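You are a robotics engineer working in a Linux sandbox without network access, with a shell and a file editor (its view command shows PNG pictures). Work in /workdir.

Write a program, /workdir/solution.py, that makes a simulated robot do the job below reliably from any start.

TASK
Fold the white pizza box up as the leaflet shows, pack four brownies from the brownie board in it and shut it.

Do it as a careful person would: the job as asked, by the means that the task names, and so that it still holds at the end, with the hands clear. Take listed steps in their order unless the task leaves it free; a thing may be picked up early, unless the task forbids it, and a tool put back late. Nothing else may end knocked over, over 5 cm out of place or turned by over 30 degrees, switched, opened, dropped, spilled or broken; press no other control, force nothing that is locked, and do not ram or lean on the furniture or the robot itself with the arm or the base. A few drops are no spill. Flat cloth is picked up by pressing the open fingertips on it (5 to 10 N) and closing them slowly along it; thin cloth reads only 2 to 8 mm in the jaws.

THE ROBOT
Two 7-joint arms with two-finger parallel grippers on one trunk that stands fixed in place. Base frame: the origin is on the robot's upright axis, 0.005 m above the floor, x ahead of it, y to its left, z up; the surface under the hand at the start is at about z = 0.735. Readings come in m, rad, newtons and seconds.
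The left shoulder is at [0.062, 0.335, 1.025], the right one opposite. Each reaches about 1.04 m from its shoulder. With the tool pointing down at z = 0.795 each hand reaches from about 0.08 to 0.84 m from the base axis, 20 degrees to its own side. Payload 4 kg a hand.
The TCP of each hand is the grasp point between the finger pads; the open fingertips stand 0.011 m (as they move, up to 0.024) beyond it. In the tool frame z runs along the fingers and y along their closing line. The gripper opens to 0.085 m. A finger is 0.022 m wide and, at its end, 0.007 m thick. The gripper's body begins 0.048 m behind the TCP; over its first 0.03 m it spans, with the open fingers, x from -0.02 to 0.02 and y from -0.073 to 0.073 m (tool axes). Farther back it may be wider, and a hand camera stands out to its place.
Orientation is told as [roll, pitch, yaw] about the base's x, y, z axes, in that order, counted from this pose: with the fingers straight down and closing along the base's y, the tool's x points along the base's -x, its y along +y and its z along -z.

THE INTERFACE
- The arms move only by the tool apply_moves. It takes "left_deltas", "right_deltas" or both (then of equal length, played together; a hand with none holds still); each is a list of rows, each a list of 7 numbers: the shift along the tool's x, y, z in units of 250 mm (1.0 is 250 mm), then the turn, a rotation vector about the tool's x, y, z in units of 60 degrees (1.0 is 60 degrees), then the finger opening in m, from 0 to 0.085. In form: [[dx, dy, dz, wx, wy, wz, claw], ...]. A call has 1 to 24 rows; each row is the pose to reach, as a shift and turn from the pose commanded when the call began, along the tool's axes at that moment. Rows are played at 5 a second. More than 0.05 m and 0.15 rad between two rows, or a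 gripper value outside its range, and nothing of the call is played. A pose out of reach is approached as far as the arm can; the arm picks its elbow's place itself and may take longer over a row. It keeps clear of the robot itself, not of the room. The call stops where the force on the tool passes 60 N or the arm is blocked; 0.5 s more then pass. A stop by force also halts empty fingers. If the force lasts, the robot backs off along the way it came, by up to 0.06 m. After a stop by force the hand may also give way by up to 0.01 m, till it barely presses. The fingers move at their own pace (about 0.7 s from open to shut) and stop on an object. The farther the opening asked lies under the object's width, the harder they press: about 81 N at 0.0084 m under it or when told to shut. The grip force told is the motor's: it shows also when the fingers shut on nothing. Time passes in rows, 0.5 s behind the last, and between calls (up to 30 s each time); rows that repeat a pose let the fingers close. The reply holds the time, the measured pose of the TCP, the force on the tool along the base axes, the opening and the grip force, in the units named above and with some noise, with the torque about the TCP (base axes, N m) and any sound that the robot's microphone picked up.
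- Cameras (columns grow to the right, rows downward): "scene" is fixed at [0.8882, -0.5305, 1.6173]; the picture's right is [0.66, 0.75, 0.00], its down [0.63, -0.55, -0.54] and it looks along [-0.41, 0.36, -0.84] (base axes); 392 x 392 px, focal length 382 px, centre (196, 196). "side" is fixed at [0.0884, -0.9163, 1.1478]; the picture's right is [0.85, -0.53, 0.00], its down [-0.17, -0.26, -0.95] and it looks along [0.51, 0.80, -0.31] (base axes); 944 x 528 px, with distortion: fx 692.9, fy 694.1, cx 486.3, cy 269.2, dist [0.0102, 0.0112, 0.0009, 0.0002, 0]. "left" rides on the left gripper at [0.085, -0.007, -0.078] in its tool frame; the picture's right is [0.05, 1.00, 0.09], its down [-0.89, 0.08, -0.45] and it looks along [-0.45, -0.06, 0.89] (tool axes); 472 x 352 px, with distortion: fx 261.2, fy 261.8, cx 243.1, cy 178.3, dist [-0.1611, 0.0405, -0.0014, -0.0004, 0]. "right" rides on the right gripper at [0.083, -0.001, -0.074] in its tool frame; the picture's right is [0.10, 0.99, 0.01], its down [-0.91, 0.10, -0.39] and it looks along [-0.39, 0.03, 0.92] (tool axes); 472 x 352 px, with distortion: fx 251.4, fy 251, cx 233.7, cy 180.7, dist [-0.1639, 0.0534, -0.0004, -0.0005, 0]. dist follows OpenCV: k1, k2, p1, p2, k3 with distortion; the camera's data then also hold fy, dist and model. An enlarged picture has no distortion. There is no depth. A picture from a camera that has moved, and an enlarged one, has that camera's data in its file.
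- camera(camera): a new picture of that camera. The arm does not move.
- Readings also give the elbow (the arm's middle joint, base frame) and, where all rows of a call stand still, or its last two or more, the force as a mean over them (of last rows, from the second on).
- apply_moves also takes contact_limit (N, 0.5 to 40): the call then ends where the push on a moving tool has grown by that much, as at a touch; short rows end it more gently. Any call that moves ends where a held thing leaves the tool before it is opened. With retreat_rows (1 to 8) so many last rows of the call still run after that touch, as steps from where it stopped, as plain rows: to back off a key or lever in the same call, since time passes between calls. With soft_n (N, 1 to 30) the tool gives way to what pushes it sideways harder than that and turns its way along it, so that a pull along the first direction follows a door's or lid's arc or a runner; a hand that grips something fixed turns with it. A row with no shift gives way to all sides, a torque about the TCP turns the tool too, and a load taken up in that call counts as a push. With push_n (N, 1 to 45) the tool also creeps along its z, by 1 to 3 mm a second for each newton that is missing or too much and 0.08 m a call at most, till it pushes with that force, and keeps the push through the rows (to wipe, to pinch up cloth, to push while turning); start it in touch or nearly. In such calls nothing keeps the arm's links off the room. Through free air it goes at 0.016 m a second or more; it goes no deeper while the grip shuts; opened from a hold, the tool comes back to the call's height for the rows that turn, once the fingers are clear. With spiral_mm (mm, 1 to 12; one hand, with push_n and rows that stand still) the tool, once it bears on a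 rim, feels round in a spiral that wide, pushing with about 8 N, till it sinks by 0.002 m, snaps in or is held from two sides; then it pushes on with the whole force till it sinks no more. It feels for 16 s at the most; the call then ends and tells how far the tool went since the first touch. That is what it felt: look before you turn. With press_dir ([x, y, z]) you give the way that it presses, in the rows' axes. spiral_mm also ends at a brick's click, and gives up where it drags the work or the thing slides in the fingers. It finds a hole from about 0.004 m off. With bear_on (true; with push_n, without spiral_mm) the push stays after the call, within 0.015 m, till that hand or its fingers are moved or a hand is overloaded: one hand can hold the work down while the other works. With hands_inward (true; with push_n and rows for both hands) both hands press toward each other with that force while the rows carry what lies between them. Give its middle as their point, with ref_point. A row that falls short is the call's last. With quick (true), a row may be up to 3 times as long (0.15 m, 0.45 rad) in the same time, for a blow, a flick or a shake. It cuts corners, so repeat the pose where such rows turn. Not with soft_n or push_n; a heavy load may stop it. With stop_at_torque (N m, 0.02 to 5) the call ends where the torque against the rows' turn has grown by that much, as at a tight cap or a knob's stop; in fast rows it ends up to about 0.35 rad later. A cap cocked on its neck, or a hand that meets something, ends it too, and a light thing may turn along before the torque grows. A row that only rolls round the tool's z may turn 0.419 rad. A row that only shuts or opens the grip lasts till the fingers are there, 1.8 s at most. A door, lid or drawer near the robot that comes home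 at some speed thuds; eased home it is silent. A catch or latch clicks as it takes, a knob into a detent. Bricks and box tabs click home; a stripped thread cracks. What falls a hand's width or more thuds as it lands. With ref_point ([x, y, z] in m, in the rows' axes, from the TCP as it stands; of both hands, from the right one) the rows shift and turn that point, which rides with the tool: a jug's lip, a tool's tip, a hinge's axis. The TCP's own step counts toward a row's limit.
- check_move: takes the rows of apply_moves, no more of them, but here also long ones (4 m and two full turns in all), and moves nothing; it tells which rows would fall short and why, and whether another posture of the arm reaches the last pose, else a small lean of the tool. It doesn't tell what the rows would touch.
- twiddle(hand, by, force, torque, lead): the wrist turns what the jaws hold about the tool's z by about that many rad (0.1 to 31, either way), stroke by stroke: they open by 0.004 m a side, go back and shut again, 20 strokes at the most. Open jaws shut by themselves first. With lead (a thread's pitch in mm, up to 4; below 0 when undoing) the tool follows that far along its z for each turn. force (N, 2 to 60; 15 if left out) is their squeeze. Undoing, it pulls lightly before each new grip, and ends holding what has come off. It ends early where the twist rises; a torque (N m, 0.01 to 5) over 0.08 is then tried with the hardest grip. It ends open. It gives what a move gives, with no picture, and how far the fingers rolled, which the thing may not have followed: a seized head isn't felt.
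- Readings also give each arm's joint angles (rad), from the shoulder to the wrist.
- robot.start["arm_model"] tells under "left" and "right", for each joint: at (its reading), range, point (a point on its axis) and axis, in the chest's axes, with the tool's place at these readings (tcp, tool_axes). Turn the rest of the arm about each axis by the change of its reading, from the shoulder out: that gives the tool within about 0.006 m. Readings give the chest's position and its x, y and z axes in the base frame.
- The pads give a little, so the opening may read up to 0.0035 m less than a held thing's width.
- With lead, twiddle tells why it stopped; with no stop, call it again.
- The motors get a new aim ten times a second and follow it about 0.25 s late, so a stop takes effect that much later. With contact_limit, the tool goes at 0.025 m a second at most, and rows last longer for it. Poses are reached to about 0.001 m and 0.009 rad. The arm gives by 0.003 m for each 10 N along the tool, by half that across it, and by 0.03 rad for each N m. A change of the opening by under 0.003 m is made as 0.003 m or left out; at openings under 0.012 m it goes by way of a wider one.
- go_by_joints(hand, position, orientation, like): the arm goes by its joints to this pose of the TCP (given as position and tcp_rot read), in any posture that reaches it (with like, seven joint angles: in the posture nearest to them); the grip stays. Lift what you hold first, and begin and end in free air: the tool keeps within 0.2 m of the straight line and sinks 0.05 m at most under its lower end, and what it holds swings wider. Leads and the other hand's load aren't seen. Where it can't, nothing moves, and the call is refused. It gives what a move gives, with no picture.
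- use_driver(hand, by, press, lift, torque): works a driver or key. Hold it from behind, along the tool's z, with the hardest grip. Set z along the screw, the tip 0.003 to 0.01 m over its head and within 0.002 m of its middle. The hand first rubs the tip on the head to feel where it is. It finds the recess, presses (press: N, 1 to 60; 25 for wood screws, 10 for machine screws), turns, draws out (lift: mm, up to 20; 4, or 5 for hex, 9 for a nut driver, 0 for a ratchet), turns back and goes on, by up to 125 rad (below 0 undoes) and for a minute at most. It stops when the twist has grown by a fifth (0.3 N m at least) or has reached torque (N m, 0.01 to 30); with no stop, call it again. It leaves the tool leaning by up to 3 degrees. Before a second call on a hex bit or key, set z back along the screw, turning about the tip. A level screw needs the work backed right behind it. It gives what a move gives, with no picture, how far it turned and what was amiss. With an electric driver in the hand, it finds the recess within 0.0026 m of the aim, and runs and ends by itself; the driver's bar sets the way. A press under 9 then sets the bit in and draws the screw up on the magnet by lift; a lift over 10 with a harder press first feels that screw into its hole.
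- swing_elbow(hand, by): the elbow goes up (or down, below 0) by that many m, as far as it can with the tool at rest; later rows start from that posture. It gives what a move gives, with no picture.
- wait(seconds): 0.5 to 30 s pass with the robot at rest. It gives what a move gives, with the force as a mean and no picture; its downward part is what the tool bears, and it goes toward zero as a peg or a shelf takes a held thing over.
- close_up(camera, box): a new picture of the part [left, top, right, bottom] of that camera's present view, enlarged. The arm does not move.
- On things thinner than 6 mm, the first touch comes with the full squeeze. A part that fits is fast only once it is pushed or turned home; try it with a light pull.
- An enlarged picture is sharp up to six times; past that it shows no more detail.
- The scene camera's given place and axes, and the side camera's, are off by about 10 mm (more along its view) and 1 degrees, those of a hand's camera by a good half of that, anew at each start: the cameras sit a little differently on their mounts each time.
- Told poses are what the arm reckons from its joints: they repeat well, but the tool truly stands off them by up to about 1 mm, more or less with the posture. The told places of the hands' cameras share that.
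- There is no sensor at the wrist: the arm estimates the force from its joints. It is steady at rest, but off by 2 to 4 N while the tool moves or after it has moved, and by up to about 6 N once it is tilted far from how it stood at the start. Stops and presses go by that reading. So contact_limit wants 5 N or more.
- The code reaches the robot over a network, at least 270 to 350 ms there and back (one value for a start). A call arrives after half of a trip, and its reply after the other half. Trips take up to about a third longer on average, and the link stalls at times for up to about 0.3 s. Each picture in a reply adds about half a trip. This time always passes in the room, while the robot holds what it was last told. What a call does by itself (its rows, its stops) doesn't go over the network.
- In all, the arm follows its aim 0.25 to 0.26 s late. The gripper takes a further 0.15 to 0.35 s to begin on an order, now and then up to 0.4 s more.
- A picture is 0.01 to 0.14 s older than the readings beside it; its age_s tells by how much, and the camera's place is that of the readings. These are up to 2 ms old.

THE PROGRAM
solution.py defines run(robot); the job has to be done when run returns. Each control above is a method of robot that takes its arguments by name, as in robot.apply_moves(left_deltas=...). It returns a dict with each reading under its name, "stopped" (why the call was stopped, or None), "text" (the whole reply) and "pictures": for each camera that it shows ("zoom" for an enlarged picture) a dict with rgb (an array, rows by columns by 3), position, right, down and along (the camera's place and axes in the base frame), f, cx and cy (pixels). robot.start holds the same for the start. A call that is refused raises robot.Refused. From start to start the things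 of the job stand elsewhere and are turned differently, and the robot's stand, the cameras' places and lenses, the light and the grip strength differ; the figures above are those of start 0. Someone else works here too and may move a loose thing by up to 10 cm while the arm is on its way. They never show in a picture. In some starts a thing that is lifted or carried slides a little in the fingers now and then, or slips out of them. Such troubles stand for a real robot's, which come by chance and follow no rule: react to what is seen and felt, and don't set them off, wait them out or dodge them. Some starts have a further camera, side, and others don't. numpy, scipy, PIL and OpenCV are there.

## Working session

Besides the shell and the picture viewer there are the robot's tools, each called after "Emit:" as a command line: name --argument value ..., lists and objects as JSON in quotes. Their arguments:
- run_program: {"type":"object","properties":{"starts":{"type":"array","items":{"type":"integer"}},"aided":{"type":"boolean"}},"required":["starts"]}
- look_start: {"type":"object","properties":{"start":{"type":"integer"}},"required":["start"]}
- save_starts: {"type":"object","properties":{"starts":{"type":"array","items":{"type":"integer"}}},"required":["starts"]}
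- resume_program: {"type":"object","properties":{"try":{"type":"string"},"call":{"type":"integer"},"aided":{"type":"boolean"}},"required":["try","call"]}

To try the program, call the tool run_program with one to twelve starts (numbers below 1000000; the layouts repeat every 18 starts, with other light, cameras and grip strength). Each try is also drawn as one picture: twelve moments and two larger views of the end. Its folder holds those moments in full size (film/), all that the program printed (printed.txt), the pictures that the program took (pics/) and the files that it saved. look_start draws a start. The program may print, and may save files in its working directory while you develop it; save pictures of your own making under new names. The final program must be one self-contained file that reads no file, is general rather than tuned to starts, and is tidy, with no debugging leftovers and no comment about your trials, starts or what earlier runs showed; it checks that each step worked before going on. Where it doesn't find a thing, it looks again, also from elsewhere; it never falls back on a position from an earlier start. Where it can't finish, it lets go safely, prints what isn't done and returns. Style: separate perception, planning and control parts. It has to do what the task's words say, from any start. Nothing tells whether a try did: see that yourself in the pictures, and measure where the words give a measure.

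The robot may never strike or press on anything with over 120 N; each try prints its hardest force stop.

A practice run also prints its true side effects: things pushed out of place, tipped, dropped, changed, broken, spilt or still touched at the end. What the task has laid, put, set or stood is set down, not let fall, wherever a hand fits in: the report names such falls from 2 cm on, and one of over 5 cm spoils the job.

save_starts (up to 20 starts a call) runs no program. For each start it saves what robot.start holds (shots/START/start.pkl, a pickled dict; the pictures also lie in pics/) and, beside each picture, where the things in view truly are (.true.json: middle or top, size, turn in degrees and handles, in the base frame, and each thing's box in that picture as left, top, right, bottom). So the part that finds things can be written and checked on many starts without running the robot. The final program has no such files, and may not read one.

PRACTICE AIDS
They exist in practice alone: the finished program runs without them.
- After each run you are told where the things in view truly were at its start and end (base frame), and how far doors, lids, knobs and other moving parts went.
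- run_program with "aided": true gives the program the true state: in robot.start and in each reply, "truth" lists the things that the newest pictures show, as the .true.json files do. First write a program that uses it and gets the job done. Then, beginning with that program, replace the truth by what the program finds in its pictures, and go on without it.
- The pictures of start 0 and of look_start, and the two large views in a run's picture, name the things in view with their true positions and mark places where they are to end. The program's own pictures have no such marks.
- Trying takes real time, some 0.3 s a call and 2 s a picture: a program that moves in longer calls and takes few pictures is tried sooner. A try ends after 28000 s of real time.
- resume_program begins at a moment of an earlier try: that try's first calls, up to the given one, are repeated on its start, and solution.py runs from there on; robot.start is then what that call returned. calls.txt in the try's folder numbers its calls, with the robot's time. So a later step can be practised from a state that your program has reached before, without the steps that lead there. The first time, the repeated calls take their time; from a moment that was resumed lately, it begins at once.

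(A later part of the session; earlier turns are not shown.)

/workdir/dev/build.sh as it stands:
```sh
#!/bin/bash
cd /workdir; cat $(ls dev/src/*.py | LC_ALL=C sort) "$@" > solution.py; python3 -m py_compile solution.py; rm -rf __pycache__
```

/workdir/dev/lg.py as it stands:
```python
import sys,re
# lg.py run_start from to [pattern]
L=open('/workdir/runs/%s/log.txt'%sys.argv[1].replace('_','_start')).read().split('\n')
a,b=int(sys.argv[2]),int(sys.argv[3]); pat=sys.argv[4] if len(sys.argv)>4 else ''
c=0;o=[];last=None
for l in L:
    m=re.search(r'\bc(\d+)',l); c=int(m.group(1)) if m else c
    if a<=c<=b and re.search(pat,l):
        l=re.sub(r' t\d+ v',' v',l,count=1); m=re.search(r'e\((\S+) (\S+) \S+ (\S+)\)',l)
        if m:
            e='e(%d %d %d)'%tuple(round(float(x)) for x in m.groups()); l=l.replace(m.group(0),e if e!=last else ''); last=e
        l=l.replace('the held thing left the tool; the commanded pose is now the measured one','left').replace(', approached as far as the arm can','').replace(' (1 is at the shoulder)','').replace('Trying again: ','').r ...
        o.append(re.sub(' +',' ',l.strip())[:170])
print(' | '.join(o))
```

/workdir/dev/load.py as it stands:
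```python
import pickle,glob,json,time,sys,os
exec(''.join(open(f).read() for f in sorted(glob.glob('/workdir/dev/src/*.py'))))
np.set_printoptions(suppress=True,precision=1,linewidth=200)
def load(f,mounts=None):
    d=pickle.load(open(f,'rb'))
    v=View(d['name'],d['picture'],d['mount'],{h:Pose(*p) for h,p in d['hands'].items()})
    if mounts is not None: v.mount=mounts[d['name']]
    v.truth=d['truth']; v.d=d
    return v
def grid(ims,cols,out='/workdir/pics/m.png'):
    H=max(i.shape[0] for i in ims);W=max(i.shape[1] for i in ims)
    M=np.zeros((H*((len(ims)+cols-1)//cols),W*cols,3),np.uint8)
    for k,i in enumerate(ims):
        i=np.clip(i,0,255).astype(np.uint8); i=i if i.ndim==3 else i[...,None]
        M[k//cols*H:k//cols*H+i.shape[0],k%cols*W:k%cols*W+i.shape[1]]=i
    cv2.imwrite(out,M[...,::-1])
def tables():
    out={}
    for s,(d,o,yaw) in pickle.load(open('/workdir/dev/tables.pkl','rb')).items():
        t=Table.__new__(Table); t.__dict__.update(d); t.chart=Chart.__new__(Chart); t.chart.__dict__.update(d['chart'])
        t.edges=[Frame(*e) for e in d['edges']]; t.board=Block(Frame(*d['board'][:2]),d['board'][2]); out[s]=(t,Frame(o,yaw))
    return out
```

```bash
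cd /workdir; cat dev/src/1b_things.py; cat dev/resume.py; cat dev/t_br.py; cat dev/dbg.py; cat dev/run_a.py
```

```text
Block = namedtuple("Block", "place size")


def dark_spots(view, low, high, height):
    """Middles of brownie-sized dark patches on this level, the clearest first."""
    chart = Chart(np.array(low[:2]) - 45, np.array(high[:2]) + 45, height, 2.0)
    red, shown = chart.read(view, view.rgb[..., 0])
    red = cv2.blur(red, (3, 3))
    core = ndimage.maximum_filter(cv2.blur(np.where(shown, red, np.float32(255)), (9, 9)), 7)
    ring = [np.roll(red * shown, (round(22 * sind(a)), round(22 * cosd(a))), (0, 1)) for a in range(0, 360, 20)]
    contrast = cv2.GaussianBlur(np.log((np.percentile(ring, 40, axis=0) + 5) / (core + 5)), (0, 0), 2)
    peaks = (contrast == ndimage.maximum_filter(contrast, 31)) & (contrast > 0.3)
    return chart.points[peaks][np.argsort(-contrast[peaks])]


def fit_block(views, foot, height, sizes, play):
    """The square block whose edges show best, standing within `play` of `foot`."""
    cell = sizes[0] / 90
    steps = np.arange(-sizes[1] / 2 - play, sizes[1] / 2 + play, cell)
    band = np.linspace(-0.4, 0.4, 15) * sizes[0]

    def edge_strength(frame):
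        strength = 0
        for view, level in itertools.product(views, (0, height)):
            pixels = view.project(frame.at(np.concatenate(np.meshgrid(steps, band, level), axis=-1)))
            colours = np.array([sample(view.rgb[..., k], pixels) for k in range(3)])
            slopes = ndimage.gaussian_filter1d(colours - 0.6 * colours[2], 1.3, order=1) * view.shows(pixels)
            in_sight = (level > 0) | (np.sign(steps) * (frame.local(view.eye)[0] - steps) > 0)
            strength = strength + np.linalg.norm(np.median(slopes, axis=1), axis=0) * in_sight
        return np.sqrt(strength)

    def best_at(frame):
        strengths = np.array([edge_strength(frame), edge_strength(frame.sub(0, 0, yaw=90))])
        pairs = [strengths[:, :-span] + strengths[:, span:] for span in range(90, int(sizes[1] / cell))]
        pair = max(pairs, key=lambda both: both.max(axis=1).sum())
        size = (len(steps) - pair.shape[1]) * cell
        return pair.max(axis=1).sum(), Block(frame.sub(*(steps[pair.argmax(axis=1)] + size / 2)), size)

    block = Block(Frame(foot), 0)
    for turns in (range(0, 90, 3), range(-4, 5)):
        block = max((best_at(block.place.sub(0, 0, yaw=by)) for by in turns), key=lambda found: found[0])[1]
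    return block


def beyond_block(block, points):
    """Level distances of the points from a block, below zero within it."""
    beyond = np.abs(block.place.local(points)[..., :2]) - block.size / 2
    return np.linalg.norm(np.maximum(beyond, 0), axis=-1) + np.minimum(beyond.max(axis=-1), 0)


def within(outline, points):
    """Which of the points, in the outline's own frame, lie inside it."""
    low = outline[:, :2].min(axis=0) - 2
    columns, rows = (outline[:, :2].max(axis=0) - low + 3).astype(int)
    mask = cv2.fillPoly(np.zeros((rows, columns), np.float32), [np.round(outline[:, :2] - low).astype(np.int32)], 1)
    return sample(mask, points[..., :2] - low) > 0.5


def table_edge(points, votes, headings):
    """The line that cuts off the most cells that aren't wood, as a frame with x pointing onto the table."""
    best = (np.inf, None)
    for angle in headings:
        depths = Frame(yaw=angle).local(points)[:, 0]
        order = np.argsort(depths)
        cut_off = np.cumsum(votes[order])
        if cut_off.min() < best[0]:
            best = (cut_off.min(), Frame(points[order[cut_off.argmin()]], angle))
    return best[1]


class Table:
    """A map of the table top: where it ends, and how far it is to the things that stand on it."""

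    def __init__(self, views, blank):
        self.chart = chart = Chart((100, -700), (1100, 800), blank.origin[2], 5.0)
        card = within(BLANK_OUTLINE, blank.local(chart.points))
        near_card = ndimage.binary_dilation(card, iterations=3)
        around = ndimage.binary_dilation(near_card, iterations=12) & ~near_card
        wood, pale = np.zeros(card.shape), np.zeros(card.shape)
        for hand in HANDS:
            warmth, shown = map(np.array, zip(*(chart.read(view, view.warmth) for view in views if view.name == hand)))
            if (shown & card).sum() > 100:
                warm = warmth > (np.median(warmth[shown & card]) + np.median(warmth[shown & around])) / 2
                wood += (shown & warm).sum(axis=0)
                pale += (shown & ~warm & ~near_card).sum(axis=0)
        votes = np.sign(wood - pale)
        near, left = chart.points[..., 0] < 520, chart.points[..., 1] > 450
        front = table_edge(chart.points[near], votes[near], range(-20, 21))
        self.edges = [front, table_edge(chart.points[left], votes[left], [front.yaw - 90])]
        far = (chart.points[..., 0] > 650) & (chart.points[..., 1] < 150) & ~near_card
        covered = ((pale > 0) | far) & (wood == 0) & (self.from_edge(chart.points) > 30)
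        parts, _ = ndimage.label(ndimage.binary_opening(covered, np.ones((3, 3))))
        stand = (parts > 0) & (np.bincount(parts.ravel())[parts] * chart.cell ** 2 > 12000)
        stand[:, -1] = True
        self.to_stand = chart.cell * ndimage.distance_transform_edt(~stand)
        self.board = None

    def from_edge(self, points):
        return np.min([edge.local(points)[..., 0] for edge in self.edges], axis=0)

    def foot(self, spot):
        """Where a brownie seen at this spot stands; till the board is found, all count as being on it."""
        on_board = self.board is None or beyond_block(self.board, spot) < 0
        return spot[0], spot[1], self.chart.height + BOARD_HEIGHT * on_board

    def clearance(self, points):
        """Distances to the leaflet's stand, the board with its brownies and what juts over the table's left end."""
        height = points[..., 2] - self.chart.height
        stand = np.hypot(sample(self.to_stand, self.chart.cells(points)), np.maximum(height - STAND_HEIGHT, 0))
        board = np.maximum(beyond_block(self.board, points), height - BOARD_HEIGHT - BROWNIE_HEIGHT)
        return np.min([stand, board, self.edges[1].local(points)[..., 0] - np.clip(height, 0, 80)], axis=0)


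def top_patch(view, image, place, half=12):
    """The image's values where a brownie at this place has its top."""
    steps = np.linspace(-half, half, 9)
    return sample(image, view.project(place.at([(x, y, BROWNIE_HEIGHT) for x in steps for y in steps])))


def stands_out(view, place):
    """Whether a brownie's top at this place is both darker and less warm than the wood round it, as no shadow is."""
    ring = view.project(place.at([(50 * cosd(a), 50 * sind(a), BROWNIE_HEIGHT) for a in range(0, 360, 10)]))
    ring = ring[view.shows(ring)]
    return len(ring) > 0 and all(
        np.percentile(sample(image, ring), 65) - np.median(top_patch(view, image, place)) > least
        for image, least in ((np.log(view.rgb[..., 0] + 6), 0.35), (view.warmth, 0.08)))


def covers_place(view, place):
    """Whether a brownie shows in all quarters of this place: darker than wood, or less brown where it glares."""
    red = view.rgb[..., 0]
    signs = [(red, 5), (red - 0.8 * view.rgb[..., 2], 55)]
    return all(sum(np.percentile(top_patch(view, image, place.sub(11 * x, 11 * y), 8), rank)
                   / max(np.median(image[view.clear > 0]), 20) for image, rank in signs) < 1.7
               for x in BOTH for y in BOTH)


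def without_dark_things(view):
    masked, red = copy.copy(view), cv2.blur(view.rgb[..., 0], (3, 3))
    broad = ndimage.minimum_filter(ndimage.maximum_filter(red, 11), 21)
    masked.clear = view.clear * (broad > 0.55 * ndimage.maximum_filter(broad, 61))
    return masked


def fit_board(views, table, brownies):
    """The board, looked for under the four brownies that lie closest together."""
    four = min(itertools.combinations([brownie.place.origin[:2] for brownie in brownies], 4),
               key=lambda spots: cdist(spots, spots).max())
    middle = (np.min(four, axis=0) + np.max(four, axis=0)) / 2
    overhead = sorted(views, key=lambda view: np.linalg.norm(view.eye[:2] - middle))[:3]
    return fit_block([without_dark_things(view) for view in overhead], (*middle, table.chart.height),
                     BOARD_HEIGHT, BOARD_SIZES, 25)


def tray_block(box):
    return Block(box, np.array([2 * SIDE_X + CARD, 2 * END_Y + CARD]))


def over_tray(box, point):
    return beyond_block(tray_block(box), point) < 0


def loose_brownies(view, table, box, reach=130):
    """The brownies on the board and on the table that a picture shows from nearly above."""
    top = table.chart.height + BOARD_HEIGHT / 2 + BROWNIE_HEIGHT
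    feet = [table.foot(spot) for spot in dark_spots(view, view.eye - reach, view.eye + reach, top)
            if table.from_edge(spot) > 25 and not over_tray(box, spot)]
    blocks = [fit_block([view], foot, BROWNIE_HEIGHT, BROWNIE_SIZES, 14) for foot in feet]
    return [block for block in blocks if stands_out(view, block.place)]


def slip_between(before, after, place):
    """How far a brownie, first seen at this place, has stayed behind the hand whose camera took both pictures."""
    points = place.at([(x, y, BROWNIE_HEIGHT) for x in range(-14, 15) for y in range(-10, 45)])

    def pattern(view, shift):
        return np.log(sample(view.grey, view.project(points + shift)) + 6)

    rise = after.eye - before.eye
    return min(np.arange(0, rise[2] + 1, 0.5),
               key=lambda slip: np.std(pattern(before, 0) - pattern(after, rise - slip * UP)))


class TrayView(namedtuple("TrayView", "view box")):
    """A picture of the open box from above. Against one of the empty box, it tells brownies from shadows."""

    def brightness(self, spot):
        view, box = self
        patch = top_patch(view, view.blue, box.sub(spot[0], spot[1], CARD))
        return (np.percentile(patch, 70) + 5) / (np.percentile(top_patch(view, view.blue, box, 80), 90) + 5)

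    def holds(self, spot, empty):
        return self.brightness(spot) < 0.6 * empty.brightness(spot)

    def brownies(self, empty):
        view, box = self
        spots = dark_spots(view, box.origin - 110, box.origin + 110, box.origin[2] + CARD + BROWNIE_HEIGHT)
        blocks = [fit_block([view], spot - BROWNIE_HEIGHT * UP, BROWNIE_HEIGHT, BROWNIE_SIZES, 14)
                  for spot in spots if over_tray(box, spot)]
        return [block for block in blocks if self.holds(box.local(block.place.origin), empty)]
# usage: resume.py RUN:VIEW:CALL[,RUN:VIEW:CALL] 'statements' [more pairs]   (box = fit of views VIEW-2, VIEW-1)
import sys,base64,zlib,subprocess
__name__='x'
exec(open('/workdir/dev/t_br.py').read())
L=lambda a:np.asarray(a).tolist()
states=[];codes=[]
for specs,code in zip(sys.argv[1::2],sys.argv[2::2]):
  for spec in specs.split(','):
    run,k,call=spec.split(':'); run=run.replace('_','_start'); k=int(k)
    cache='/tmp/st_%s_%d.pkl'%(run,k)
    if os.path.exists(cache): st=pickle.load(open(cache,'rb'))
    else:
        fs,t=rebuild(run)
        vs=[load(f) for f in fs[k-2:k]]
        d=pickle.load(open(fs[k],'rb')) if k<len(fs) else None
        keys=vs[0].d.get('marks')
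        allm={**FLAT_PARTS,**TRAY_PARTS}
        box=Frame(*d['box']) if d and not any('slide' in w for w in d['who']) else fit_shape(vs,edges(*[allm[x] for x in keys]),Frame(*vs[0].d['box']),(12,6,3))[0]
        st=dict(mounts={v.name:L(v.mount) for v in vs},box=(L(box.origin),float(box.yaw)),keys=keys,h=float(t.chart.height),edges=[(L(e.origin),float(e.yaw)) for e in t.edges],
            board=(L(t.board.place.origin),float(t.board.place.yaw),float(t.board.size)),stand=base64.b64encode(zlib.compress(np.packbits(t.to_stand==0).tobytes())).decode())
        pickle.dump(st,open(cache,'wb'))
    st['time']=[float(l.split()[1]) for l in open('runs/%s/calls.txt'%run) if l.split()[0]==call][0]; st['code']=len(codes); st['name']=spec
    states.append(st)
  codes.append('def code%d(j,A):\n'%len(codes)+'\n'.join('    '+l for l in code.split('\n'))+'\n')
open('/tmp/resume_part.py','w').write('''
import base64,zlib
STS=%r
def restored(robot,ST):
    j=JOB[0]=Job(Counted(robot))
    for n,m in ST['mounts'].items(): j.arms.mounts[n][:]=m
    j.box=Frame(*ST['box']); allm={**FLAT_PARTS,**TRAY_PARTS}; j.marks={k:allm[k] for k in ST['keys']}
    if 'lid' not in j.marks: j.headroom['left']=225
    t=j.table=Table.__new__(Table); t.chart=Chart((100, -700), (1100, 800),ST['h'],5.0); t.edges=[Frame(*e) for e in ST['edges']]
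    t.board=Block(Frame(*ST['board'][:2]),ST['board'][2]); sh=t.chart.points.shape[:2]
    m=np.unpackbits(np.frombuffer(zlib.decompress(base64.b64decode(ST['stand'])),np.uint8))[:sh[0]*sh[1]].reshape(sh)
    t.to_stand=5*ndimage.distance_transform_edt(m==0)
    return j
%s
def run(robot):
    ST=min(STS,key=lambda s:abs(s['time']-robot.start['time']))
    j=restored(robot,ST); log(ST['name'])
    try: globals()['code%%d'%%ST['code']](j,j.arms)
    except Exception as e:
        print('FAILED',e); log(traceback.format_exc()[-600:])
    log('END',' '.join('%%s=%%d'%%kv for kv in sorted(SEEN.items())))
'''%(states,''.join(codes)))
subprocess.run(['dev/build.sh','dev/dbg.py','/tmp/resume_part.py'])
print([(s['name'],s['time']) for s in states])
exec(open('/workdir/dev/load.py').read())
def rebuild(run):
    fs=sorted(glob.glob('runs/%s/v*.pkl'%run))
    last=[pickle.load(open(f,'rb')) for f in fs[12:14]]
    mounts={d['name']:d['mount'] for d in last}
    views=[load(f,mounts) for f in fs[:12]]
    box=Frame(*last[0]['box'])
    t=Table(views,box); x=[x for v in views for x in v.truth if x['name']=='brownie board'][0]
    t.board=Block(Frame((*np.array(x['centre'][:2])*1000,t.chart.height),x['yaw']),x['size'][0]*1000-2)
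    return fs,t
if __name__=='__main__':
  for run in ['050_start0','050_start1','050_start10']:
    fs,t=rebuild(run)
    for f in fs[34:46]:
        v=load(f); box=Frame(*v.d['box'])
        print(run,f[-8:],v.name,v.d['who'][:4],'clear %.2f'%v.clear.mean())
        if v.name=='right' and 'sort_brownies' in v.d['who']:
            top = t.chart.height + BOARD_HEIGHT / 2 + BROWNIE_HEIGHT
            sp=dark_spots(v, v.eye - 230, v.eye + 230, top)
            print('   spots',box.local(sp)[:,:2].tolist())
            for b in find_brownies(v,t,box): print('   ',box.local(b.place.origin),b.size,darkness(v,b.place))


import pickle,sys,traceback
np.set_printoptions(suppress=True,precision=1,linewidth=200)
def things(r):
    t=r.get('truth') or []
    return t['things'] if isinstance(t,dict) else t
SEEN={}; SHOTS=[]; JOB=[None]; TRUE={}; NCALL=[0]
def log(*a):
    with open('log.txt','a') as f: print(*a,file=f)
def ang(r):
    o=[]
    for t in things(r):
        k=''.join(w[0] for w in t['name'][16:].split()).upper()
        if 'now' in t and abs(t['now']-SEEN.get(k,0))>=2.5: o.append(k+'=%d'%t['now']); SEEN[k]=t['now']
        if t['name']=='white pizza box': TRUE['box']=Frame(np.array(t['centre'])*1000-[0,0,1.5],t['yaw']); TRUE['tilt']=t['tilt']
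    return ' '.join(sorted(o))
def err():
    j=JOB[0]
    if j.box is None or 'box' not in TRUE: return ''
    return 'e(%.1f %.1f %.1f %.1f)'%(*j.box.local(TRUE['box'].origin),wrap(TRUE['box'].yaw-j.box.yaw))+(' tilt%d'%TRUE['tilt'] if TRUE['tilt']>1 else '')
def _look(self,camera):
    r=self.robot.camera(camera=camera); picture=r['pictures'][camera]
    hands={h:self.pose(h) for h in HANDS}
    f=sys._getframe(1); names=[]
    while f and len(names)<8: names.append(f.f_code.co_name); f=f.f_back
    pickle.dump(dict(name=camera,picture=picture,hands={h:tuple(p) for h,p in hands.items()},truth=things(r),mount=self.mounts[camera].copy(),time=self.reply['time'],who=names,marks=list(JOB[0].marks),box=getattr(JOB[0],'box',None) and (JOB[0].box.origin,JOB[0].box.yaw)),open('v%03d.pkl'%len(SHOTS),'wb'))
    TRUE.update({'board':t for t in things(r) if t['name']=='brownie board'})
    SHOTS.append(1); self.reply=dict(self.reply,truth=r.get('truth'))
    return View(camera,picture,self.mounts[camera],hands)
Arms.look=_look
class Counted:
    def __init__(s,r): s.r=r; s.start=r.start; s.Refused=r.Refused
    def __getattr__(s,n):
        def call(**k):
            NCALL[0]+=1; r=getattr(s.r,n)(**k)
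            notes=[l[:170] for l in r['text'].split('\n') if any(w in l for w in('stopped in','out of reach','leant'))]
            if notes or r.get('heard'): log('  ! c%d'%NCALL[0],*notes,r.get('heard') or '')
            return r
        return call
def traced(cls,name,extra=lambda s,*a,**k:''):
    f=getattr(cls,name)
    def g(s,*a,**k):
        try: return f(s,*a,**k)
        finally:
            A=JOB[0].arms; x=ang(A.reply)
            try: log('c%d t%d v%d %s'%(NCALL[0],A.reply['time'],len(SHOTS),name),extra(s,*a,**k),err(),x)
            except Exception as e: log('c%d'%NCALL[0],name,'?',e)
    setattr(cls,name,g)
def ints(v): return ','.join('%d'%round(x) for x in v)
place=lambda s,*a,**k:ints([*s.box.origin,s.box.yaw])
BR=[]
def brownies():
    b=[t for t in things(JOB[0].arms.reply) if t['name']=='brownie']
    return b
def berr(k):
    b=brownies()
    if not b: return '?'
    t=min(b,key=lambda t:np.linalg.norm(np.array(t['centre'])*1000-k.place.origin))
    return '(%s y%d s%.1f/%d t%d)'%(ints(k.place.local(np.array(t['centre'])*1000)),wrap(t['yaw']-k.place.yaw,90),k.size,t['size'][0]*1000,t.get('tilt',0))
def board_err(j):
    b=j.table.board; t=[t for t in things(j.arms.reply) if t['name']=='brownie board'] or [TRUE['board']]
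    return 'board(%s y%d s%d/%d)'%(ints(b.place.local(np.array(t[0]['centre'])*1000)[:2]),wrap(t[0]['yaw']-b.place.yaw,90),b.size,t[0]['size'][0]*1000)
traced(Job,'survey',lambda s:place(s)+' '+board_err(s)); traced(Job,'slide_to_station',place)
import collections
LAST=collections.defaultdict(lambda:collections.deque([-9,-9],2))
def noted(name):
    f=globals()[name]
    def g(*a,**k): r=f(*a,**k); LAST[name].append(r); return r
    globals()[name]=g
for n in ('fit_shape','share_seen','ear_contrast','front_angles','lid_angles','slip_between','fit_block','side_angle'): noted(n)
traced(Job,'locate',lambda s,*a,**k:'%.2f'%LAST['fit_shape'][-1][1])
traced(Job,'begin',lambda s,w:ints(s.arms.force(OTHER[w.hand]))+' gl%.2f'%LAST['share_seen'][-1])
for n,m,k in (('raise_side','side_angle',1),('fold_ears_of','ear_contrast',0),('see_front','front_angles',1),('front_stands','share_seen',1),('is_shut','share_seen',0)):
    traced(Job,n,lambda s,*a,m=m,k=k:np.round(list(LAST[m])[k:],2).ravel().tolist())
traced(Job,'close_in',lambda s,b:berr(b)+berr(LAST['fit_block'][-1]))
traced(Job,'see_lid',lambda s,*a:ints([*LAST['lid_angles'][-1][:3],*LAST['lid_angles'][-1][3].values()]))
traced(Job,'take',lambda s,p,z:'sq%.1f '%(z-s.arms.pose('right').opening)+berr(Block(p,z)))
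traced(Job,'lift',lambda s,p,z:'%.1f g%.1f'%(LAST['slip_between'][-1],s.arms.reply['right_grip_force'])+berr(Block(p,s.arms.pose('right').opening)))
_gf=Arms.grip_force
def gf(s,h,n): s.gf=_gf(s,h,n); return s.gf
Arms.grip_force=gf
traced(Arms,'grip_force',lambda s,h,n:'%.1f'%s.gf+berr(Block(Frame(s.pose(h).tips-4*UP,heading(s.pose(h).axes[:,0])-90),s.pose(h).opening)))
traced(Arms,'play',lambda s,h,*a:'%s w%.1f g%d'%(h[0],s.pose(h).opening,s.reply[h+'_grip_force'])+(' z%d '%JOB[0].box.local(s.pose(h).tips)[2]+tab(JOB[0]) if sys._getframe(2).f_code.co_name in('seat_tabs','roll_front','pinch_front') else ''))
_print=print
def print(*a,**k):
    _print(*a,**k)
    if 'file' not in k: log('PRINT c%d'%NCALL[0],*a)
def front(j,hand='right'):
    A=j.arms; d={}
    for t in things(A.reply):
        k=''.join(w[0] for w in t['name'][16:].split()).upper()
        if 'now' in t: d[k]=t['now']
    ang(A.reply); f=front_frame(j.box); p=A.pose(hand)
    e=[f.local(p.tips+s*p.axes[:,1]*p.opening/2) for s in BOTH]; e.sort(key=lambda v:v[0])
    return 'c%d in(%.0f %.0f) out(%.0f %.0f) F(%s) g%d FW%s WT%s IW%s E%s/%s S%s/%s'%(NCALL[0],e[0][0],e[0][2],e[1][0],e[1][2],ints((A.force(hand)@f.axes)[::2]),A.reply[hand+'_grip_force'],*[round(d.get(k,-99)) for k in ('FW','WT','IW','LFE','RFE','LS','RS')])
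def each(j,strokes):
    for s in strokes:
        j.arms.move(s.step,right=s.poses); _print(front(j))
def true_angles(j,look='scene'):
    d={}
    for t in things(j.arms.robot.r.camera(camera=look) if look else j.arms.reply):
        k=''.join(w[0] for w in t['name'][16:].split()).upper()
        if 'now' in t: d[k]=round(t['now'])
    return d
def lidstate(j,keys=('BW','L','LF','LLW','RLW'),look=None):
    d=true_angles(j,look); A=j.arms; ang(A.reply)
    return ' '.join('%s%s'%(k,d.get(k,'?')) for k in keys)+' w%.1f F(%s) '%(A.pose('left').opening,ints(A.force('left')@j.box.axes))+err()
def tab(j):
    A=j.arms; d={}
    for t in things(A.reply):
        k=''.join(w[0] for w in t['name'][16:].split()).upper()
        if 'now' in t: d[k]=t['now']
    a=np.cumsum([d.get(k,-99) for k in ('FW','WT','IW')]); L=np.array([43,6.5,43.9])
    f=front_frame(j.box)
    return '%.1f/%.1f/%.1f tab(%.2f %.2f) w%.1f F(%s) %s'%(*[d.get(k,-99) for k in ('FW','WT','IW')],L@cosd(a),1.5+L@sind(a),A.pose('right').opening,ints((A.force('right')@f.axes)[::2]),A.reply.get('heard') or '')
def rows(j,poses,step=3):
    for p in poses:
        j.arms.move(step,right=[p]*2); _print(tab(j))

_init=Job.__init__
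def init(s,r): _init(s,r); JOB[0]=s
Job.__init__=init
_run=run
def run(robot):
    try: _run(Counted(robot))
    except Exception as e:
        print('CRASH',e); log(traceback.format_exc()[-900:])
    log('END',' '.join('%s=%d'%kv for kv in sorted(SEEN.items())))
```

```bash
cd /workdir; python3 dev/lg.py 177_120 165 230 | cut -c1-200 | head -60; cat runs/178_start120/printed.txt | head -60; for s in 113 118 119 121 122 123 124 125 126 127 128; do echo == $s; grep -E "tab\(|click" runs/177_start$s/log.txt | cut -c1-140 | head -8; done
```

```text
c171 v41 play r w12.7 g64 z10 90.6/69.2/104.8 tab(-10.68 3.04) w12.7 F(1,4) e(1 -2 0) FW=90 IW=104 LFE=91 LS=88 RFE=91 RS=88 WT=69 | c175 v41 play r w9.1 g55 z10 90.4/65.2/114.7 tab(-5.99 3.28) w9.1 F
e(2.4 -0.1 -0.5 0.3) [ 1.7  1.6 11.2] 90.4/65.0/114.9 tab(-5.98 3.31) w9.1 F(7,-6) 
24 4 z30 g72 90.5/61.1/118.4 tab(-6.09 3.69) w9.1 F(5,2) 
24 14 z32 g2 89.0/60.4/106.9 tab(-15.24 5.15) w14.8 F(0,-3) 
24 8.7 z32 g9 90.6/60.7/118.7 tab(-6.15 3.72) w9.1 F(2,2) 
24 14 z32 g0 89.1/60.8/107.2 tab(-14.75 4.96) w14.4 F(1,1) 
24 9.9 z31 g2 90.3/61.8/116.1 tab(-7.35 3.66) w10.1 F(1,2) 
24 14 z31 g1 89.4/61.6/109.1 tab(-12.78 4.40) w13.7 F(-1,2) 
24 9.6 z31 g2 90.2/62.3/115.3 tab(-7.60 3.63) w10.1 F(0,1) 
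24 14 z31 g0 89.5/62.8/109.6 tab(-11.57 4.06) w14.1 F(0,2) 
24 9.0 z31 g1 90.1/63.4/114.2 tab(-7.65 3.54) w10.1 F(1,1) 
24 14 z31 g1 89.5/63.6/109.0 tab(-11.46 3.96) w14.1 F(2,2) 
24 9.3 z30 g33 90.3/64.3/115.4 tab(-6.10 3.39) w9.1 F(-1,0) 
15 9.3 z30 g32 90.4/64.2/115.5 tab(-6.10 3.39) w9.1 F(7,21) 
8 9.3 z30 g31 90.3/64.2/115.6 tab(-6.02 3.40) w9.1 F(8,32) 
2 9.3 z30 g33 90.3/64.2/115.5 tab(-6.09 3.40) w9.1 F(10,41) 
-3 9.3 z30 g32 90.3/64.5/115.3 tab(-6.03 3.37) w9.1 F(11,49) 
FAILED an arm was stopped: stopped in row 3 (right hand): the force on the tool passed its limit at 61 N (the readings are from after the stop); the commanded pose is now the measured one
== 113
c175 t392 v41 play r w17.1 g61 z22 88.5/93.9/65.5 tab(-21.88 3.54) w17.1 F(-3,22)  e(-0.6 2.7 0.7 0.5) FW=88 IW=65 LFE=89 LS=90 RFE=89 RS=90
c179 t398 v41 play r w11.0 g48 z23 89.6/70.3/104.3 tab(-10.24 3.06) w11.0 F(-5,-3)  e(1.6 0.8 0.7 0.5) IW=104 WT=70
c183 t403 v41 play r w9.1 g32 z23 90.0/69.8/110.3 tab(-6.02 2.84) w9.1 F(-5,-4)  e(1.6 0.8 0.7 0.5) IW=110
  ! c184 click, click
c187 t413 v41 play r w14.4 g0 z18 89.3/92.5/86.5 tab(-7.27 0.41) w14.4 F(-4,41)  e(0.7 -0.3 0.7 -0.5) IW=86 WT=92
c190 t419 v41 play r w21.7 g0 z74 89.3/91.2/87.8 tab(-7.28 0.56) w21.7 F(-2,-2)  e(0.7 -0.3 0.7 -0.5) 
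== 118
c171 t392 v41 play r w9.2 g14 z9 89.9/72.0/108.2 tab(-6.03 2.62) w9.2 F(-6,2)  e(-0.1 3.7 0.7 -0.4) FW=89 IW=108 LFE=89 LS=89 RFE=89 RS=89 W
  ! c172 click, click
c175 t401 v41 play r w14.5 g0 z18 89.4/94.6/84.4 tab(-7.26 0.16) w14.5 F(-1,41)  e(-1.0 1.6 0.7 -1.4) IW=84 WT=94
c178 t408 v41 play r w21.9 g0 z72 89.3/93.3/85.8 tab(-7.19 0.32) w21.9 F(0,-3)  e(-1.0 1.6 0.7 -1.4) 
== 119
c170 t385 v41 play r w9.1 g26 z7 89.9/71.6/108.6 tab(-6.01 2.66) w9.1 F(-5,0)  e(0.3 -0.2 0.2 0.4) FW=89 IW=108 LFE=89 LS=88 RFE=89 RS=88 WT
  ! c172 click, click
c174 t394 v41 play r w14.0 g0 z18 89.4/93.5/85.6 tab(-7.19 0.28) w14.0 F(-1,44)  e(-0.5 -2.2 0.2 -0.6) IW=85 WT=93
c176 t400 v41 play r w21.7 g0 z73 89.3/92.1/86.9 tab(-7.28 0.46) w21.7 F(2,-1)  e(-0.5 -2.2 0.2 -0.6) 
== 121
c171 t389 v41 play r w9.1 g48 z15 89.8/72.7/107.6 tab(-5.97 2.55) w9.1 F(-2,13)  e(0.2 1.9 0.6 -0.9) FW=89 IW=107 LFE=89 LS=88 RFE=89 RS=88 
  ! c172 click, click
c175 t398 v41 play r w14.3 g0 z20 89.3/92.8/86.2 tab(-7.27 0.38) w14.3 F(-5,43)  e(-0.8 0.8 0.6 -0.9) IW=86 WT=92
c178 t406 v41 play r w21.7 g0 z73 89.3/91.8/87.3 tab(-7.20 0.49) w21.7 F(1,2)  e(0.2 0.9 0.6 -0.9) 
== 122
c172 t384 v41 play r w9.2 g30 z8 89.9/70.7/109.5 tab(-5.98 2.76) w9.2 F(-2,2)  e(1.2 0.8 0.4 -0.7) FW=89 IW=109 LFE=89 LS=88 RFE=89 RS=88 WT
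  ! c174 click, click
c176 t393 v41 play r w14.4 g0 z20 89.3/92.1/86.9 tab(-7.28 0.46) w14.4 F(-3,39)  e(1.3 -0.2 0.4 -0.7) IW=86 WT=92
c179 t401 v41 play r w22.0 g0 z74 89.3/91.1/87.9 tab(-7.28 0.57) w22.0 F(1,0)  e(1.3 -0.2 0.4 -0.7) 
== 123
c170 t384 v41 play r w18.3 g22 z19 88.5/93.5/65.9 tab(-21.89 3.58) w18.3 F(-2,15)  e(-0.0 1.1 0.8 -0.4) FW=88 IW=65 LFE=89 LS=90 RFE=89 RS=9
c174 t392 v41 play r w9.3 g14 z21 90.0/70.4/109.7 tab(-6.05 2.78) w9.3 F(-3,-3)  e(-0.0 1.1 0.8 -0.4) IW=109 WT=70
  ! c175 click, click
c178 t401 v41 play r w13.6 g0 z19 90.2/91.0/88.0 tab(-7.26 0.47) w13.6 F(-2,40)  e(-2.0 0.9 0.8 -0.4) IW=88 WT=91
c181 t408 v41 play r w21.5 g0 z72 89.3/91.5/87.5 tab(-7.28 0.53) w21.5 F(0,0)  e(-2.0 0.9 0.8 -0.4) 
== 124
c169 t379 v41 play r w9.1 g16 z11 89.8/73.0/107.2 tab(-6.06 2.52) w9.1 F(-1,5)  e(0.0 1.2 0.3 -0.5) FW=89 IW=107 LFE=89 LS=88 RFE=89 RS=88 W
  ! c170 click, click
c173 t388 v41 play r w14.1 g0 z19 89.3/92.1/87.0 tab(-7.20 0.46) w14.1 F(2,37)  e(0.0 1.2 0.3 -0.5) IW=87 WT=92
c176 t395 v41 play r w21.7 g0 z74 89.3/91.1/88.0 tab(-7.20 0.57) w21.7 F(0,0)  e(-1.0 1.1 0.3 -0.5) 
== 125
c171 t384 v41 play r w9.1 g10 z8 90.0/70.0/110.1 tab(-6.03 2.82) w9.1 F(-5,0)  e(-0.1 -0.7 0.4 -0.4) FW=90 IW=110 LFE=89 LS=88 RFE=89 RS=88 
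  ! c174 click, click
c175 t395 v41 play r w13.7 g0 z19 89.9/89.7/89.3 tab(-7.27 0.65) w13.7 F(-7,38)  e(-0.1 -0.7 0.4 -0.4) IW=89 WT=89
c178 t402 v41 play r w22.1 g0 z73 89.3/89.4/89.7 tab(-7.20 0.76) w22.1 F(-1,0)  e(-0.1 -0.7 0.4 -0.4) 
== 126
c169 t379 v41 play r w9.2 g19 z8 89.9/71.4/108.8 tab(-6.01 2.68) w9.2 F(-4,4)  e(-0.4 1.3 0.6 -0.4) FW=89 IW=108 LFE=89 LS=88 RFE=89 RS=88 W
  ! c171 click, click
c173 t389 v41 play r w14.0 g0 z18 89.3/93.5/85.6 tab(-7.19 0.30) w14.0 F(-4,46)  e(-0.4 1.3 0.6 -0.4) IW=85 WT=93
c175 t394 v41 play r w21.5 g1 z72 89.3/92.0/87.1 tab(-7.20 0.47) w21.5 F(1,1)  e(-0.3 0.3 0.6 -0.4) 
== 127
c173 t393 v41 play r w9.1 g37 z7 89.9/71.8/108.5 tab(-5.94 2.64) w9.1 F(-4,1)  e(-1.0 1.3 0.1 -0.5) FW=89 IW=108 LFE=89 LS=89 RFE=89 RS=89 W
  ! c175 click, click
c177 t402 v41 play r w14.0 g0 z19 89.3/92.6/86.5 tab(-7.20 0.40) w14.0 F(-2,40)  e(-1.9 0.2 0.1 -1.5) IW=86 WT=92
c180 t410 v41 play r w22.4 g0 z73 89.3/91.2/87.9 tab(-7.20 0.56) w22.4 F(1,1)  e(-1.9 0.2 0.1 -1.5) 
== 128
c170 t376 v41 play r w9.1 g10 z10 89.9/72.1/108.1 tab(-6.03 2.61) w9.1 F(-5,4)  e(1.1 -0.0 0.6 -0.5) FW=89 IW=108 LFE=89 LS=88 RFE=89 RS=89 
  ! c171 click, click
c174 t386 v41 play r w14.3 g0 z20 89.2/92.1/87.0 tab(-7.20 0.47) w14.3 F(-6,35)  e(0.2 -0.3 0.6 -0.5) IW=87 WT=92
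c178 t394 v41 play r w22.1 g0 z74 89.3/91.9/87.2 tab(-7.20 0.48) w22.1 F(0,-1)  e(0.2 -0.3 0.6 -0.5) 
```

```bash
cd /workdir; grep -nE "tab\(|click|PRINT|locate|front_stands" runs/177_start120/log.txt | tail -42 | cut -c1-150; sed -n 170,182p runs/177_start120/calls.txt
```

```text
2:c33 t71 v15 locate 0.94 e(0.9 -1.6 0.5 0.2) 
7:c52 t118 v19 locate 0.98 e(0.3 -2.0 0.5 -0.2) 
9:c62 t143 v21 locate 1.00 e(0.8 -1.3 0.5 -0.3) 
13:c81 t190 v25 locate 1.00 e(0.8 -2.0 0.5 0.3) 
20:c103 t241 v29 locate 1.00 e(1.1 -2.4 0.5 0.3) 
27:c125 t295 v33 locate 1.00 e(1.0 -1.3 0.5 0.3) 
32:c140 t329 v37 locate 1.00 e(1.2 -1.8 0.5 0.3) 
35:c142 t332 v38 front_stands [0.0] e(1.2 -1.8 0.5 0.3) 
41:c171 t383 v41 play r w12.7 g64 z10 90.6/69.2/104.8 tab(-10.68 3.04) w12.7 F(1,4)  e(1.2 -1.8 -0.5 0.3) FW=90 IW=104 LFE=91 LS=88 RFE=91 RS=88 WT=69
42:c175 t390 v41 play r w9.1 g55 z10 90.4/65.2/114.7 tab(-5.99 3.28) w9.1 F(7,-6)  e(2.4 -4.7 0.5 0.3) IW=114 WT=65
43:c179 t400 v41 play r w13.7 g0 z22 89.6/70.2/107.5 tab(-7.87 2.89) w13.7 F(2,38)  e(2.4 -4.7 -0.5 0.3) IW=107 WT=70
44:c183 t408 v41 play r w22.0 g0 z75 51.8/44.0/68.2 tab(-16.26 53.86) w22.0 F(0,-1)  e(2.4 -3.7 -0.5 0.3) FW=51 IW=68 LFE=81 LS=82 RFE=82 RS=83 WT=44
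45:c188 t417 v43 locate 1.00 e(1.4 -1.5 -0.5 0.1) 
46:PRINT c188 Trying again: the tabs haven't clicked in.
47:c193 t422 v45 locate 1.00 e(1.2 -1.7 -0.5 0.0) 
49:c193 t422 v45 front_stands [0.0] e(1.2 -1.7 -0.5 0.0) 
54:c221 t470 v48 play r w9.1 g33 z10 90.5/61.1/118.4 tab(-6.09 3.69) w9.1 F(-1,6)  e(1.2 -1.7 -0.5 0.0) FW=90 IW=118 LFE=89 LS=87 RFE=89 RS=87 WT=61
55:c225 t479 v48 play r w13.7 g0 z22 89.5/70.5/106.7 tab(-8.26 2.89) w13.7 F(-1,38)  e(1.2 -1.7 -0.5 0.0) IW=106 WT=70
56:c229 t488 v48 play r w22.0 g0 z74 52.2/43.9/69.8 tab(-16.91 52.63) w22.0 F(1,0)  e(1.2 -1.7 -0.5 0.0) FW=52 IW=69 LFE=82 LS=83 RFE=82 RS=83 WT=43
57:c234 t497 v50 locate 1.00 e(1.1 -2.0 -0.5 0.1) 
58:PRINT c234 Trying again: the tabs haven't clicked in.
59:c239 t502 v52 locate 1.00 e(1.0 -2.0 -0.5 0.0) 
61:c239 t502 v52 front_stands [0.0] e(1.0 -2.0 -0.5 0.0) 
64:c265 t547 v55 play r w9.1 g27 z8 90.6/59.0/120.3 tab(-6.13 3.89) w9.1 F(-2,2)  e(1.0 -2.0 -0.5 0.0) FW=90 IW=120 LFE=89 LS=87 RFE=89 RS=87 WT=59
65:c269 t556 v55 play r w13.7 g0 z22 89.4/70.6/106.0 tab(-8.72 2.93) w13.7 F(-2,36)  e(1.0 -2.0 -0.5 0.0) IW=106 WT=70
66:c273 t565 v55 play r w22.0 g0 z75 52.3/43.5/70.4 tab(-16.99 52.46) w22.0 F(-1,2)  e(1.0 -2.0 -0.5 0.0) FW=52 IW=70 LFE=82 LS=83 RFE=82 RS=83 WT=43
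67:c278 t574 v57 locate 1.00 e(1.7 -1.9 -0.5 0.2) 
68:PRINT c278 Trying again: the tabs haven't clicked in.
69:c283 t579 v59 locate 1.00 e(1.7 -1.8 -0.5 0.2) 
71:c283 t579 v59 front_stands [0.0] e(1.7 -1.8 -0.5 0.2) 
76:c311 t626 v62 play r w9.1 g32 z7 90.6/59.1/120.3 tab(-6.06 3.88) w9.1 F(-4,1)  e(1.7 -1.8 -0.5 0.2) FW=90 IW=120 LFE=89 LS=87 RFE=89 RS=87 WT=59
77:c315 t636 v62 play r w13.7 g0 z22 89.4/70.7/105.1 tab(-9.34 2.96) w13.7 F(0,37)  e(1.7 -1.8 -0.5 0.2) IW=105 WT=70
78:c319 t644 v62 play r w22.0 g0 z74 53.1/43.4/71.6 tab(-17.87 51.40) w22.0 F(2,-1)  e(1.7 -1.8 -0.5 0.2) FW=53 IW=71 LFE=83 LS=84 RFE=83 RS=84 WT=43
79:c324 t654 v64 locate 1.00 e(1.5 -2.1 -0.5 0.3) 
80:PRINT c324 Trying again: the tabs haven't clicked in.
81:c329 t659 v66 locate 1.00 e(1.5 -2.0 -0.5 0.3) 
83:c329 t659 v66 front_stands [0.0] e(1.5 -2.0 -0.5 0.3) 
88:c357 t706 v69 play r w9.1 g31 z7 90.6/58.9/120.5 tab(-6.05 3.90) w9.1 F(-2,-2)  e(1.5 -1.0 -0.5 0.3) FW=90 IW=120 LFE=89 LS=87 RFE=89 RS=87 WT=58
89:c361 t716 v69 play r w13.7 g0 z22 89.4/70.5/104.3 tab(-10.09 3.06) w13.7 F(-1,38)  e(1.5 -1.0 -0.5 0.3) IW=104 WT=70
90:c365 t724 v69 play r w22.0 g0 z75 53.0/43.4/71.6 tab(-17.79 51.43) w22.0 F(0,0)  e(1.5 -1.0 -0.5 -0.7) FW=53 IW=71 LFE=82 LS=84 RFE=82 RS=84 WT=43
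91:c370 t733 v71 locate 1.00 e(1.2 -1.8 -0.5 -0.6) 
92:PRINT c370 Stopped: the tabs haven't clicked in. Not done: locking the front wall, raising the lid, folding the lid's flaps, packing the brownies, 
170 382.2 s apply_moves
171 383.6 s apply_moves
172 385.1 s apply_moves
173 386.8 s apply_moves
174 388.7 s apply_moves
175 390.6 s apply_moves
176 393.7 s apply_moves
177 395.8 s apply_moves
178 398.0 s apply_moves
179 400.1 s apply_moves
180 401.6 s apply_moves
181 403.0 s apply_moves
182 405.4 s apply_moves
```

```bash
cd /workdir; python3 dev/resume.py 177_120:37:175,177_120:52:265 'q=front_frame(j.box).local(A.pose("right").tips); j.box=j.box.sub(0,-(q[0]+3)); b=j.box
A.wait(0.5); ang(A.reply); _print(err(),tab(j))
A.play("right",front_seat_strokes(b)[:3]); _print(tab(j))
A.move(4,right=[along_front(b,-4,62,-5,4)]*2); _print(tab(j))
for o in (10.2,4,10.2):
    A.move(4,right=[along_front(b,-4,62,-2-o/2,o)]*4); _print(o,A.reply["right_grip_force"],tab(j))
A.move(4,right=[along_front(b,-6)]*4); _print(tab(j))
A.move(4,right=[along_front(b,-9)]*4); _print(tab(j))'
```

```text
[('177_120:37:175', 390.6), ('177_120:52:265', 547.1)]
```

Emit:
resume_program --try "177_start120" --call 175 --aided true

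```text
start 120: the program ran to its end; ended at 412 s after 10 calls; force stops 0; side effects: treat box is still touched; treat box front is still touched; treat box roll is still touched; treat box right side is still touched; picture: runs/179_start120/film.png
truly, at the start (base frame, m): white pizza box middle [0.452, 0.145, 0.75], turned -70.0 degrees; brownie middle [0.512, -0.245, 0.773], turned -44.0 degrees; white pizza box inside top [0.453, 0.146, 0.752], turned -70.0 degrees; brownie middle [0.548, -0.108, 0.773], turned -62.0 degrees; brownie middle [0.475, -0.09, 0.773], turned 179.0 degrees; brownie middle [0.422, -0.172, 0.773], turned -33.0 degrees; white pizza box back wall middle [0.544, 0.179, 0.75], turned to -0.0 degrees (shut 90.0, open 0.0); white pizza box left back ear middle [0.507, 0.28, 0.75], turned to 0.0 degrees (shut 90.0, open 0.0); white pizza box right back ear middle [0.58, 0.077, 0.75], turned to 0.0 degrees (shut 90.0, open 0.0); white pizza box lid middle [0.632, 0.21, 0.75], turned to 0.0 degrees (shut 90.0, open 0.0); white pizza box left side middle [0.415, 0.247, 0.75], turned to 0.0 degrees (shut 90.0, open 0.0); brownie board middle [0.499, -0.161, 0.755], turned 73.0 degrees; white pizza box right side middle [0.488, 0.044, 0.75], turned to 0.0 degrees (shut 90.0, open 0.0); white pizza box left lid wing middle [0.601, 0.304, 0.75], turned to 0.0 degrees (shut 90.0, open 0.0); white pizza box right lid wing middle [0.668, 0.119, 0.75], turned to 0.0 degrees (shut 90.0, open 0.0); white pizza box front wall middle [0.359, 0.112, 0.75], turned to -0.0 degrees (shut 90.0, open 0.0)
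truly, at the end (base frame, m): white pizza box middle [0.508, 0.18, 0.75], turned -94.0 degrees; brownie middle [0.512, -0.245, 0.773], turned -44.0 degrees; white pizza box inside top [0.509, 0.18, 0.752], turned -94.0 degrees; brownie middle [0.548, -0.108, 0.773], turned -62.0 degrees; brownie middle [0.475, -0.09, 0.773], turned 179.0 degrees; brownie middle [0.422, -0.172, 0.773], turned -33.0 degrees; white pizza box inner wall middle [0.438, 0.185, 0.773], turned to 93.0 degrees (shut 90.0, open 0.0); white pizza box front wall middle [0.431, 0.186, 0.772], turned to 89.8 degrees (shut 90.0, open 0.0); white pizza box wall top middle [0.435, 0.186, 0.794], turned to 86.0 degrees (shut 90.0, open 0.0); white pizza box back wall middle [0.606, 0.173, 0.75], turned to 0.0 degrees (shut 90.0, open 0.0); white pizza box left back ear middle [0.584, 0.237, 0.772], turned to 92.7 degrees (shut 90.0, open 0.0); white pizza box left front ear middle [0.439, 0.245, 0.772], turned to 89.6 degrees (shut 90.0, open 0.0); white pizza box right back ear middle [0.575, 0.114, 0.771], turned to 92.6 degrees (shut 90.0, open 0.0); white pizza box left side middle [0.514, 0.267, 0.772], turned to 88.9 degrees (shut 90.0, open 0.0); white pizza box right side middle [0.501, 0.095, 0.772], turned to 91.8 degrees (shut 90.0, open 0.0); white pizza box lid middle [0.699, 0.166, 0.751], turned to -0.0 degrees (shut 90.0, open 0.0)
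truly, parts that move: white pizza box back wall turns from 90 (shut) to 0 (open) degrees: -0 at the start, -0 to -0 on the way, 0 at the end; white pizza box left back ear turns from 90 (shut) to 0 (open) degrees: 0 at the start, 0 to 92.7 on the way, 92.7 at the end; white pizza box right back ear turns from 90 (shut) to 0 (open) degrees: 0 at the start, 0 to 92.6 on the way, 92.6 at the end; white pizza box lid turns from 90 (shut) to 0 (open) degrees: 0 at the start, 0 to 0 on the way, -0 at the end; white pizza box left side turns from 90 (shut) to 0 (open) degrees: 0 at the start, 0 to 88.9 on the way, 88.9 at the end; white pizza box right side turns from 90 (shut) to 0 (open) degrees: 0 at the start, 0 to 91.8 on the way, 91.8 at the end; white pizza box left lid wing turns from 90 (shut) to 0 (open) degrees: 0 at the start, 0 to 0 on the way, 0 at the end; white pizza box right lid wing turns from 90 (shut) to 0 (open) degrees: 0 at the start, 0 to 0 on the way, 0 at the end
e(2.4 -0.1 0.5 0.3) 90.3/64.5/115.3 tab(-6.03 3.37) w9.1 F(7,-5) 
90.4/62.6/117.0 tab(-6.09 3.55) w9.1 F(10,38) 
90.4/62.6/117.1 tab(-6.02 3.55) w9.1 F(11,45) 
10.2 8.8 90.3/79.5/99.4 tab(-7.24 1.75) w12.3 F(5,30) click, click
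4 71.7 89.6/81.5/99.1 tab(-5.97 1.60) w9.7 F(6,33) 
10.2 3.5 90.0/84.0/95.0 tab(-7.23 1.29) w10.4 F(6,33) 
89.9/84.6/94.4 tab(-7.24 1.23) w14.4 F(-1,34) 
89.8/86.0/93.1 tab(-7.18 1.08) w14.4 F(-1,37)
```

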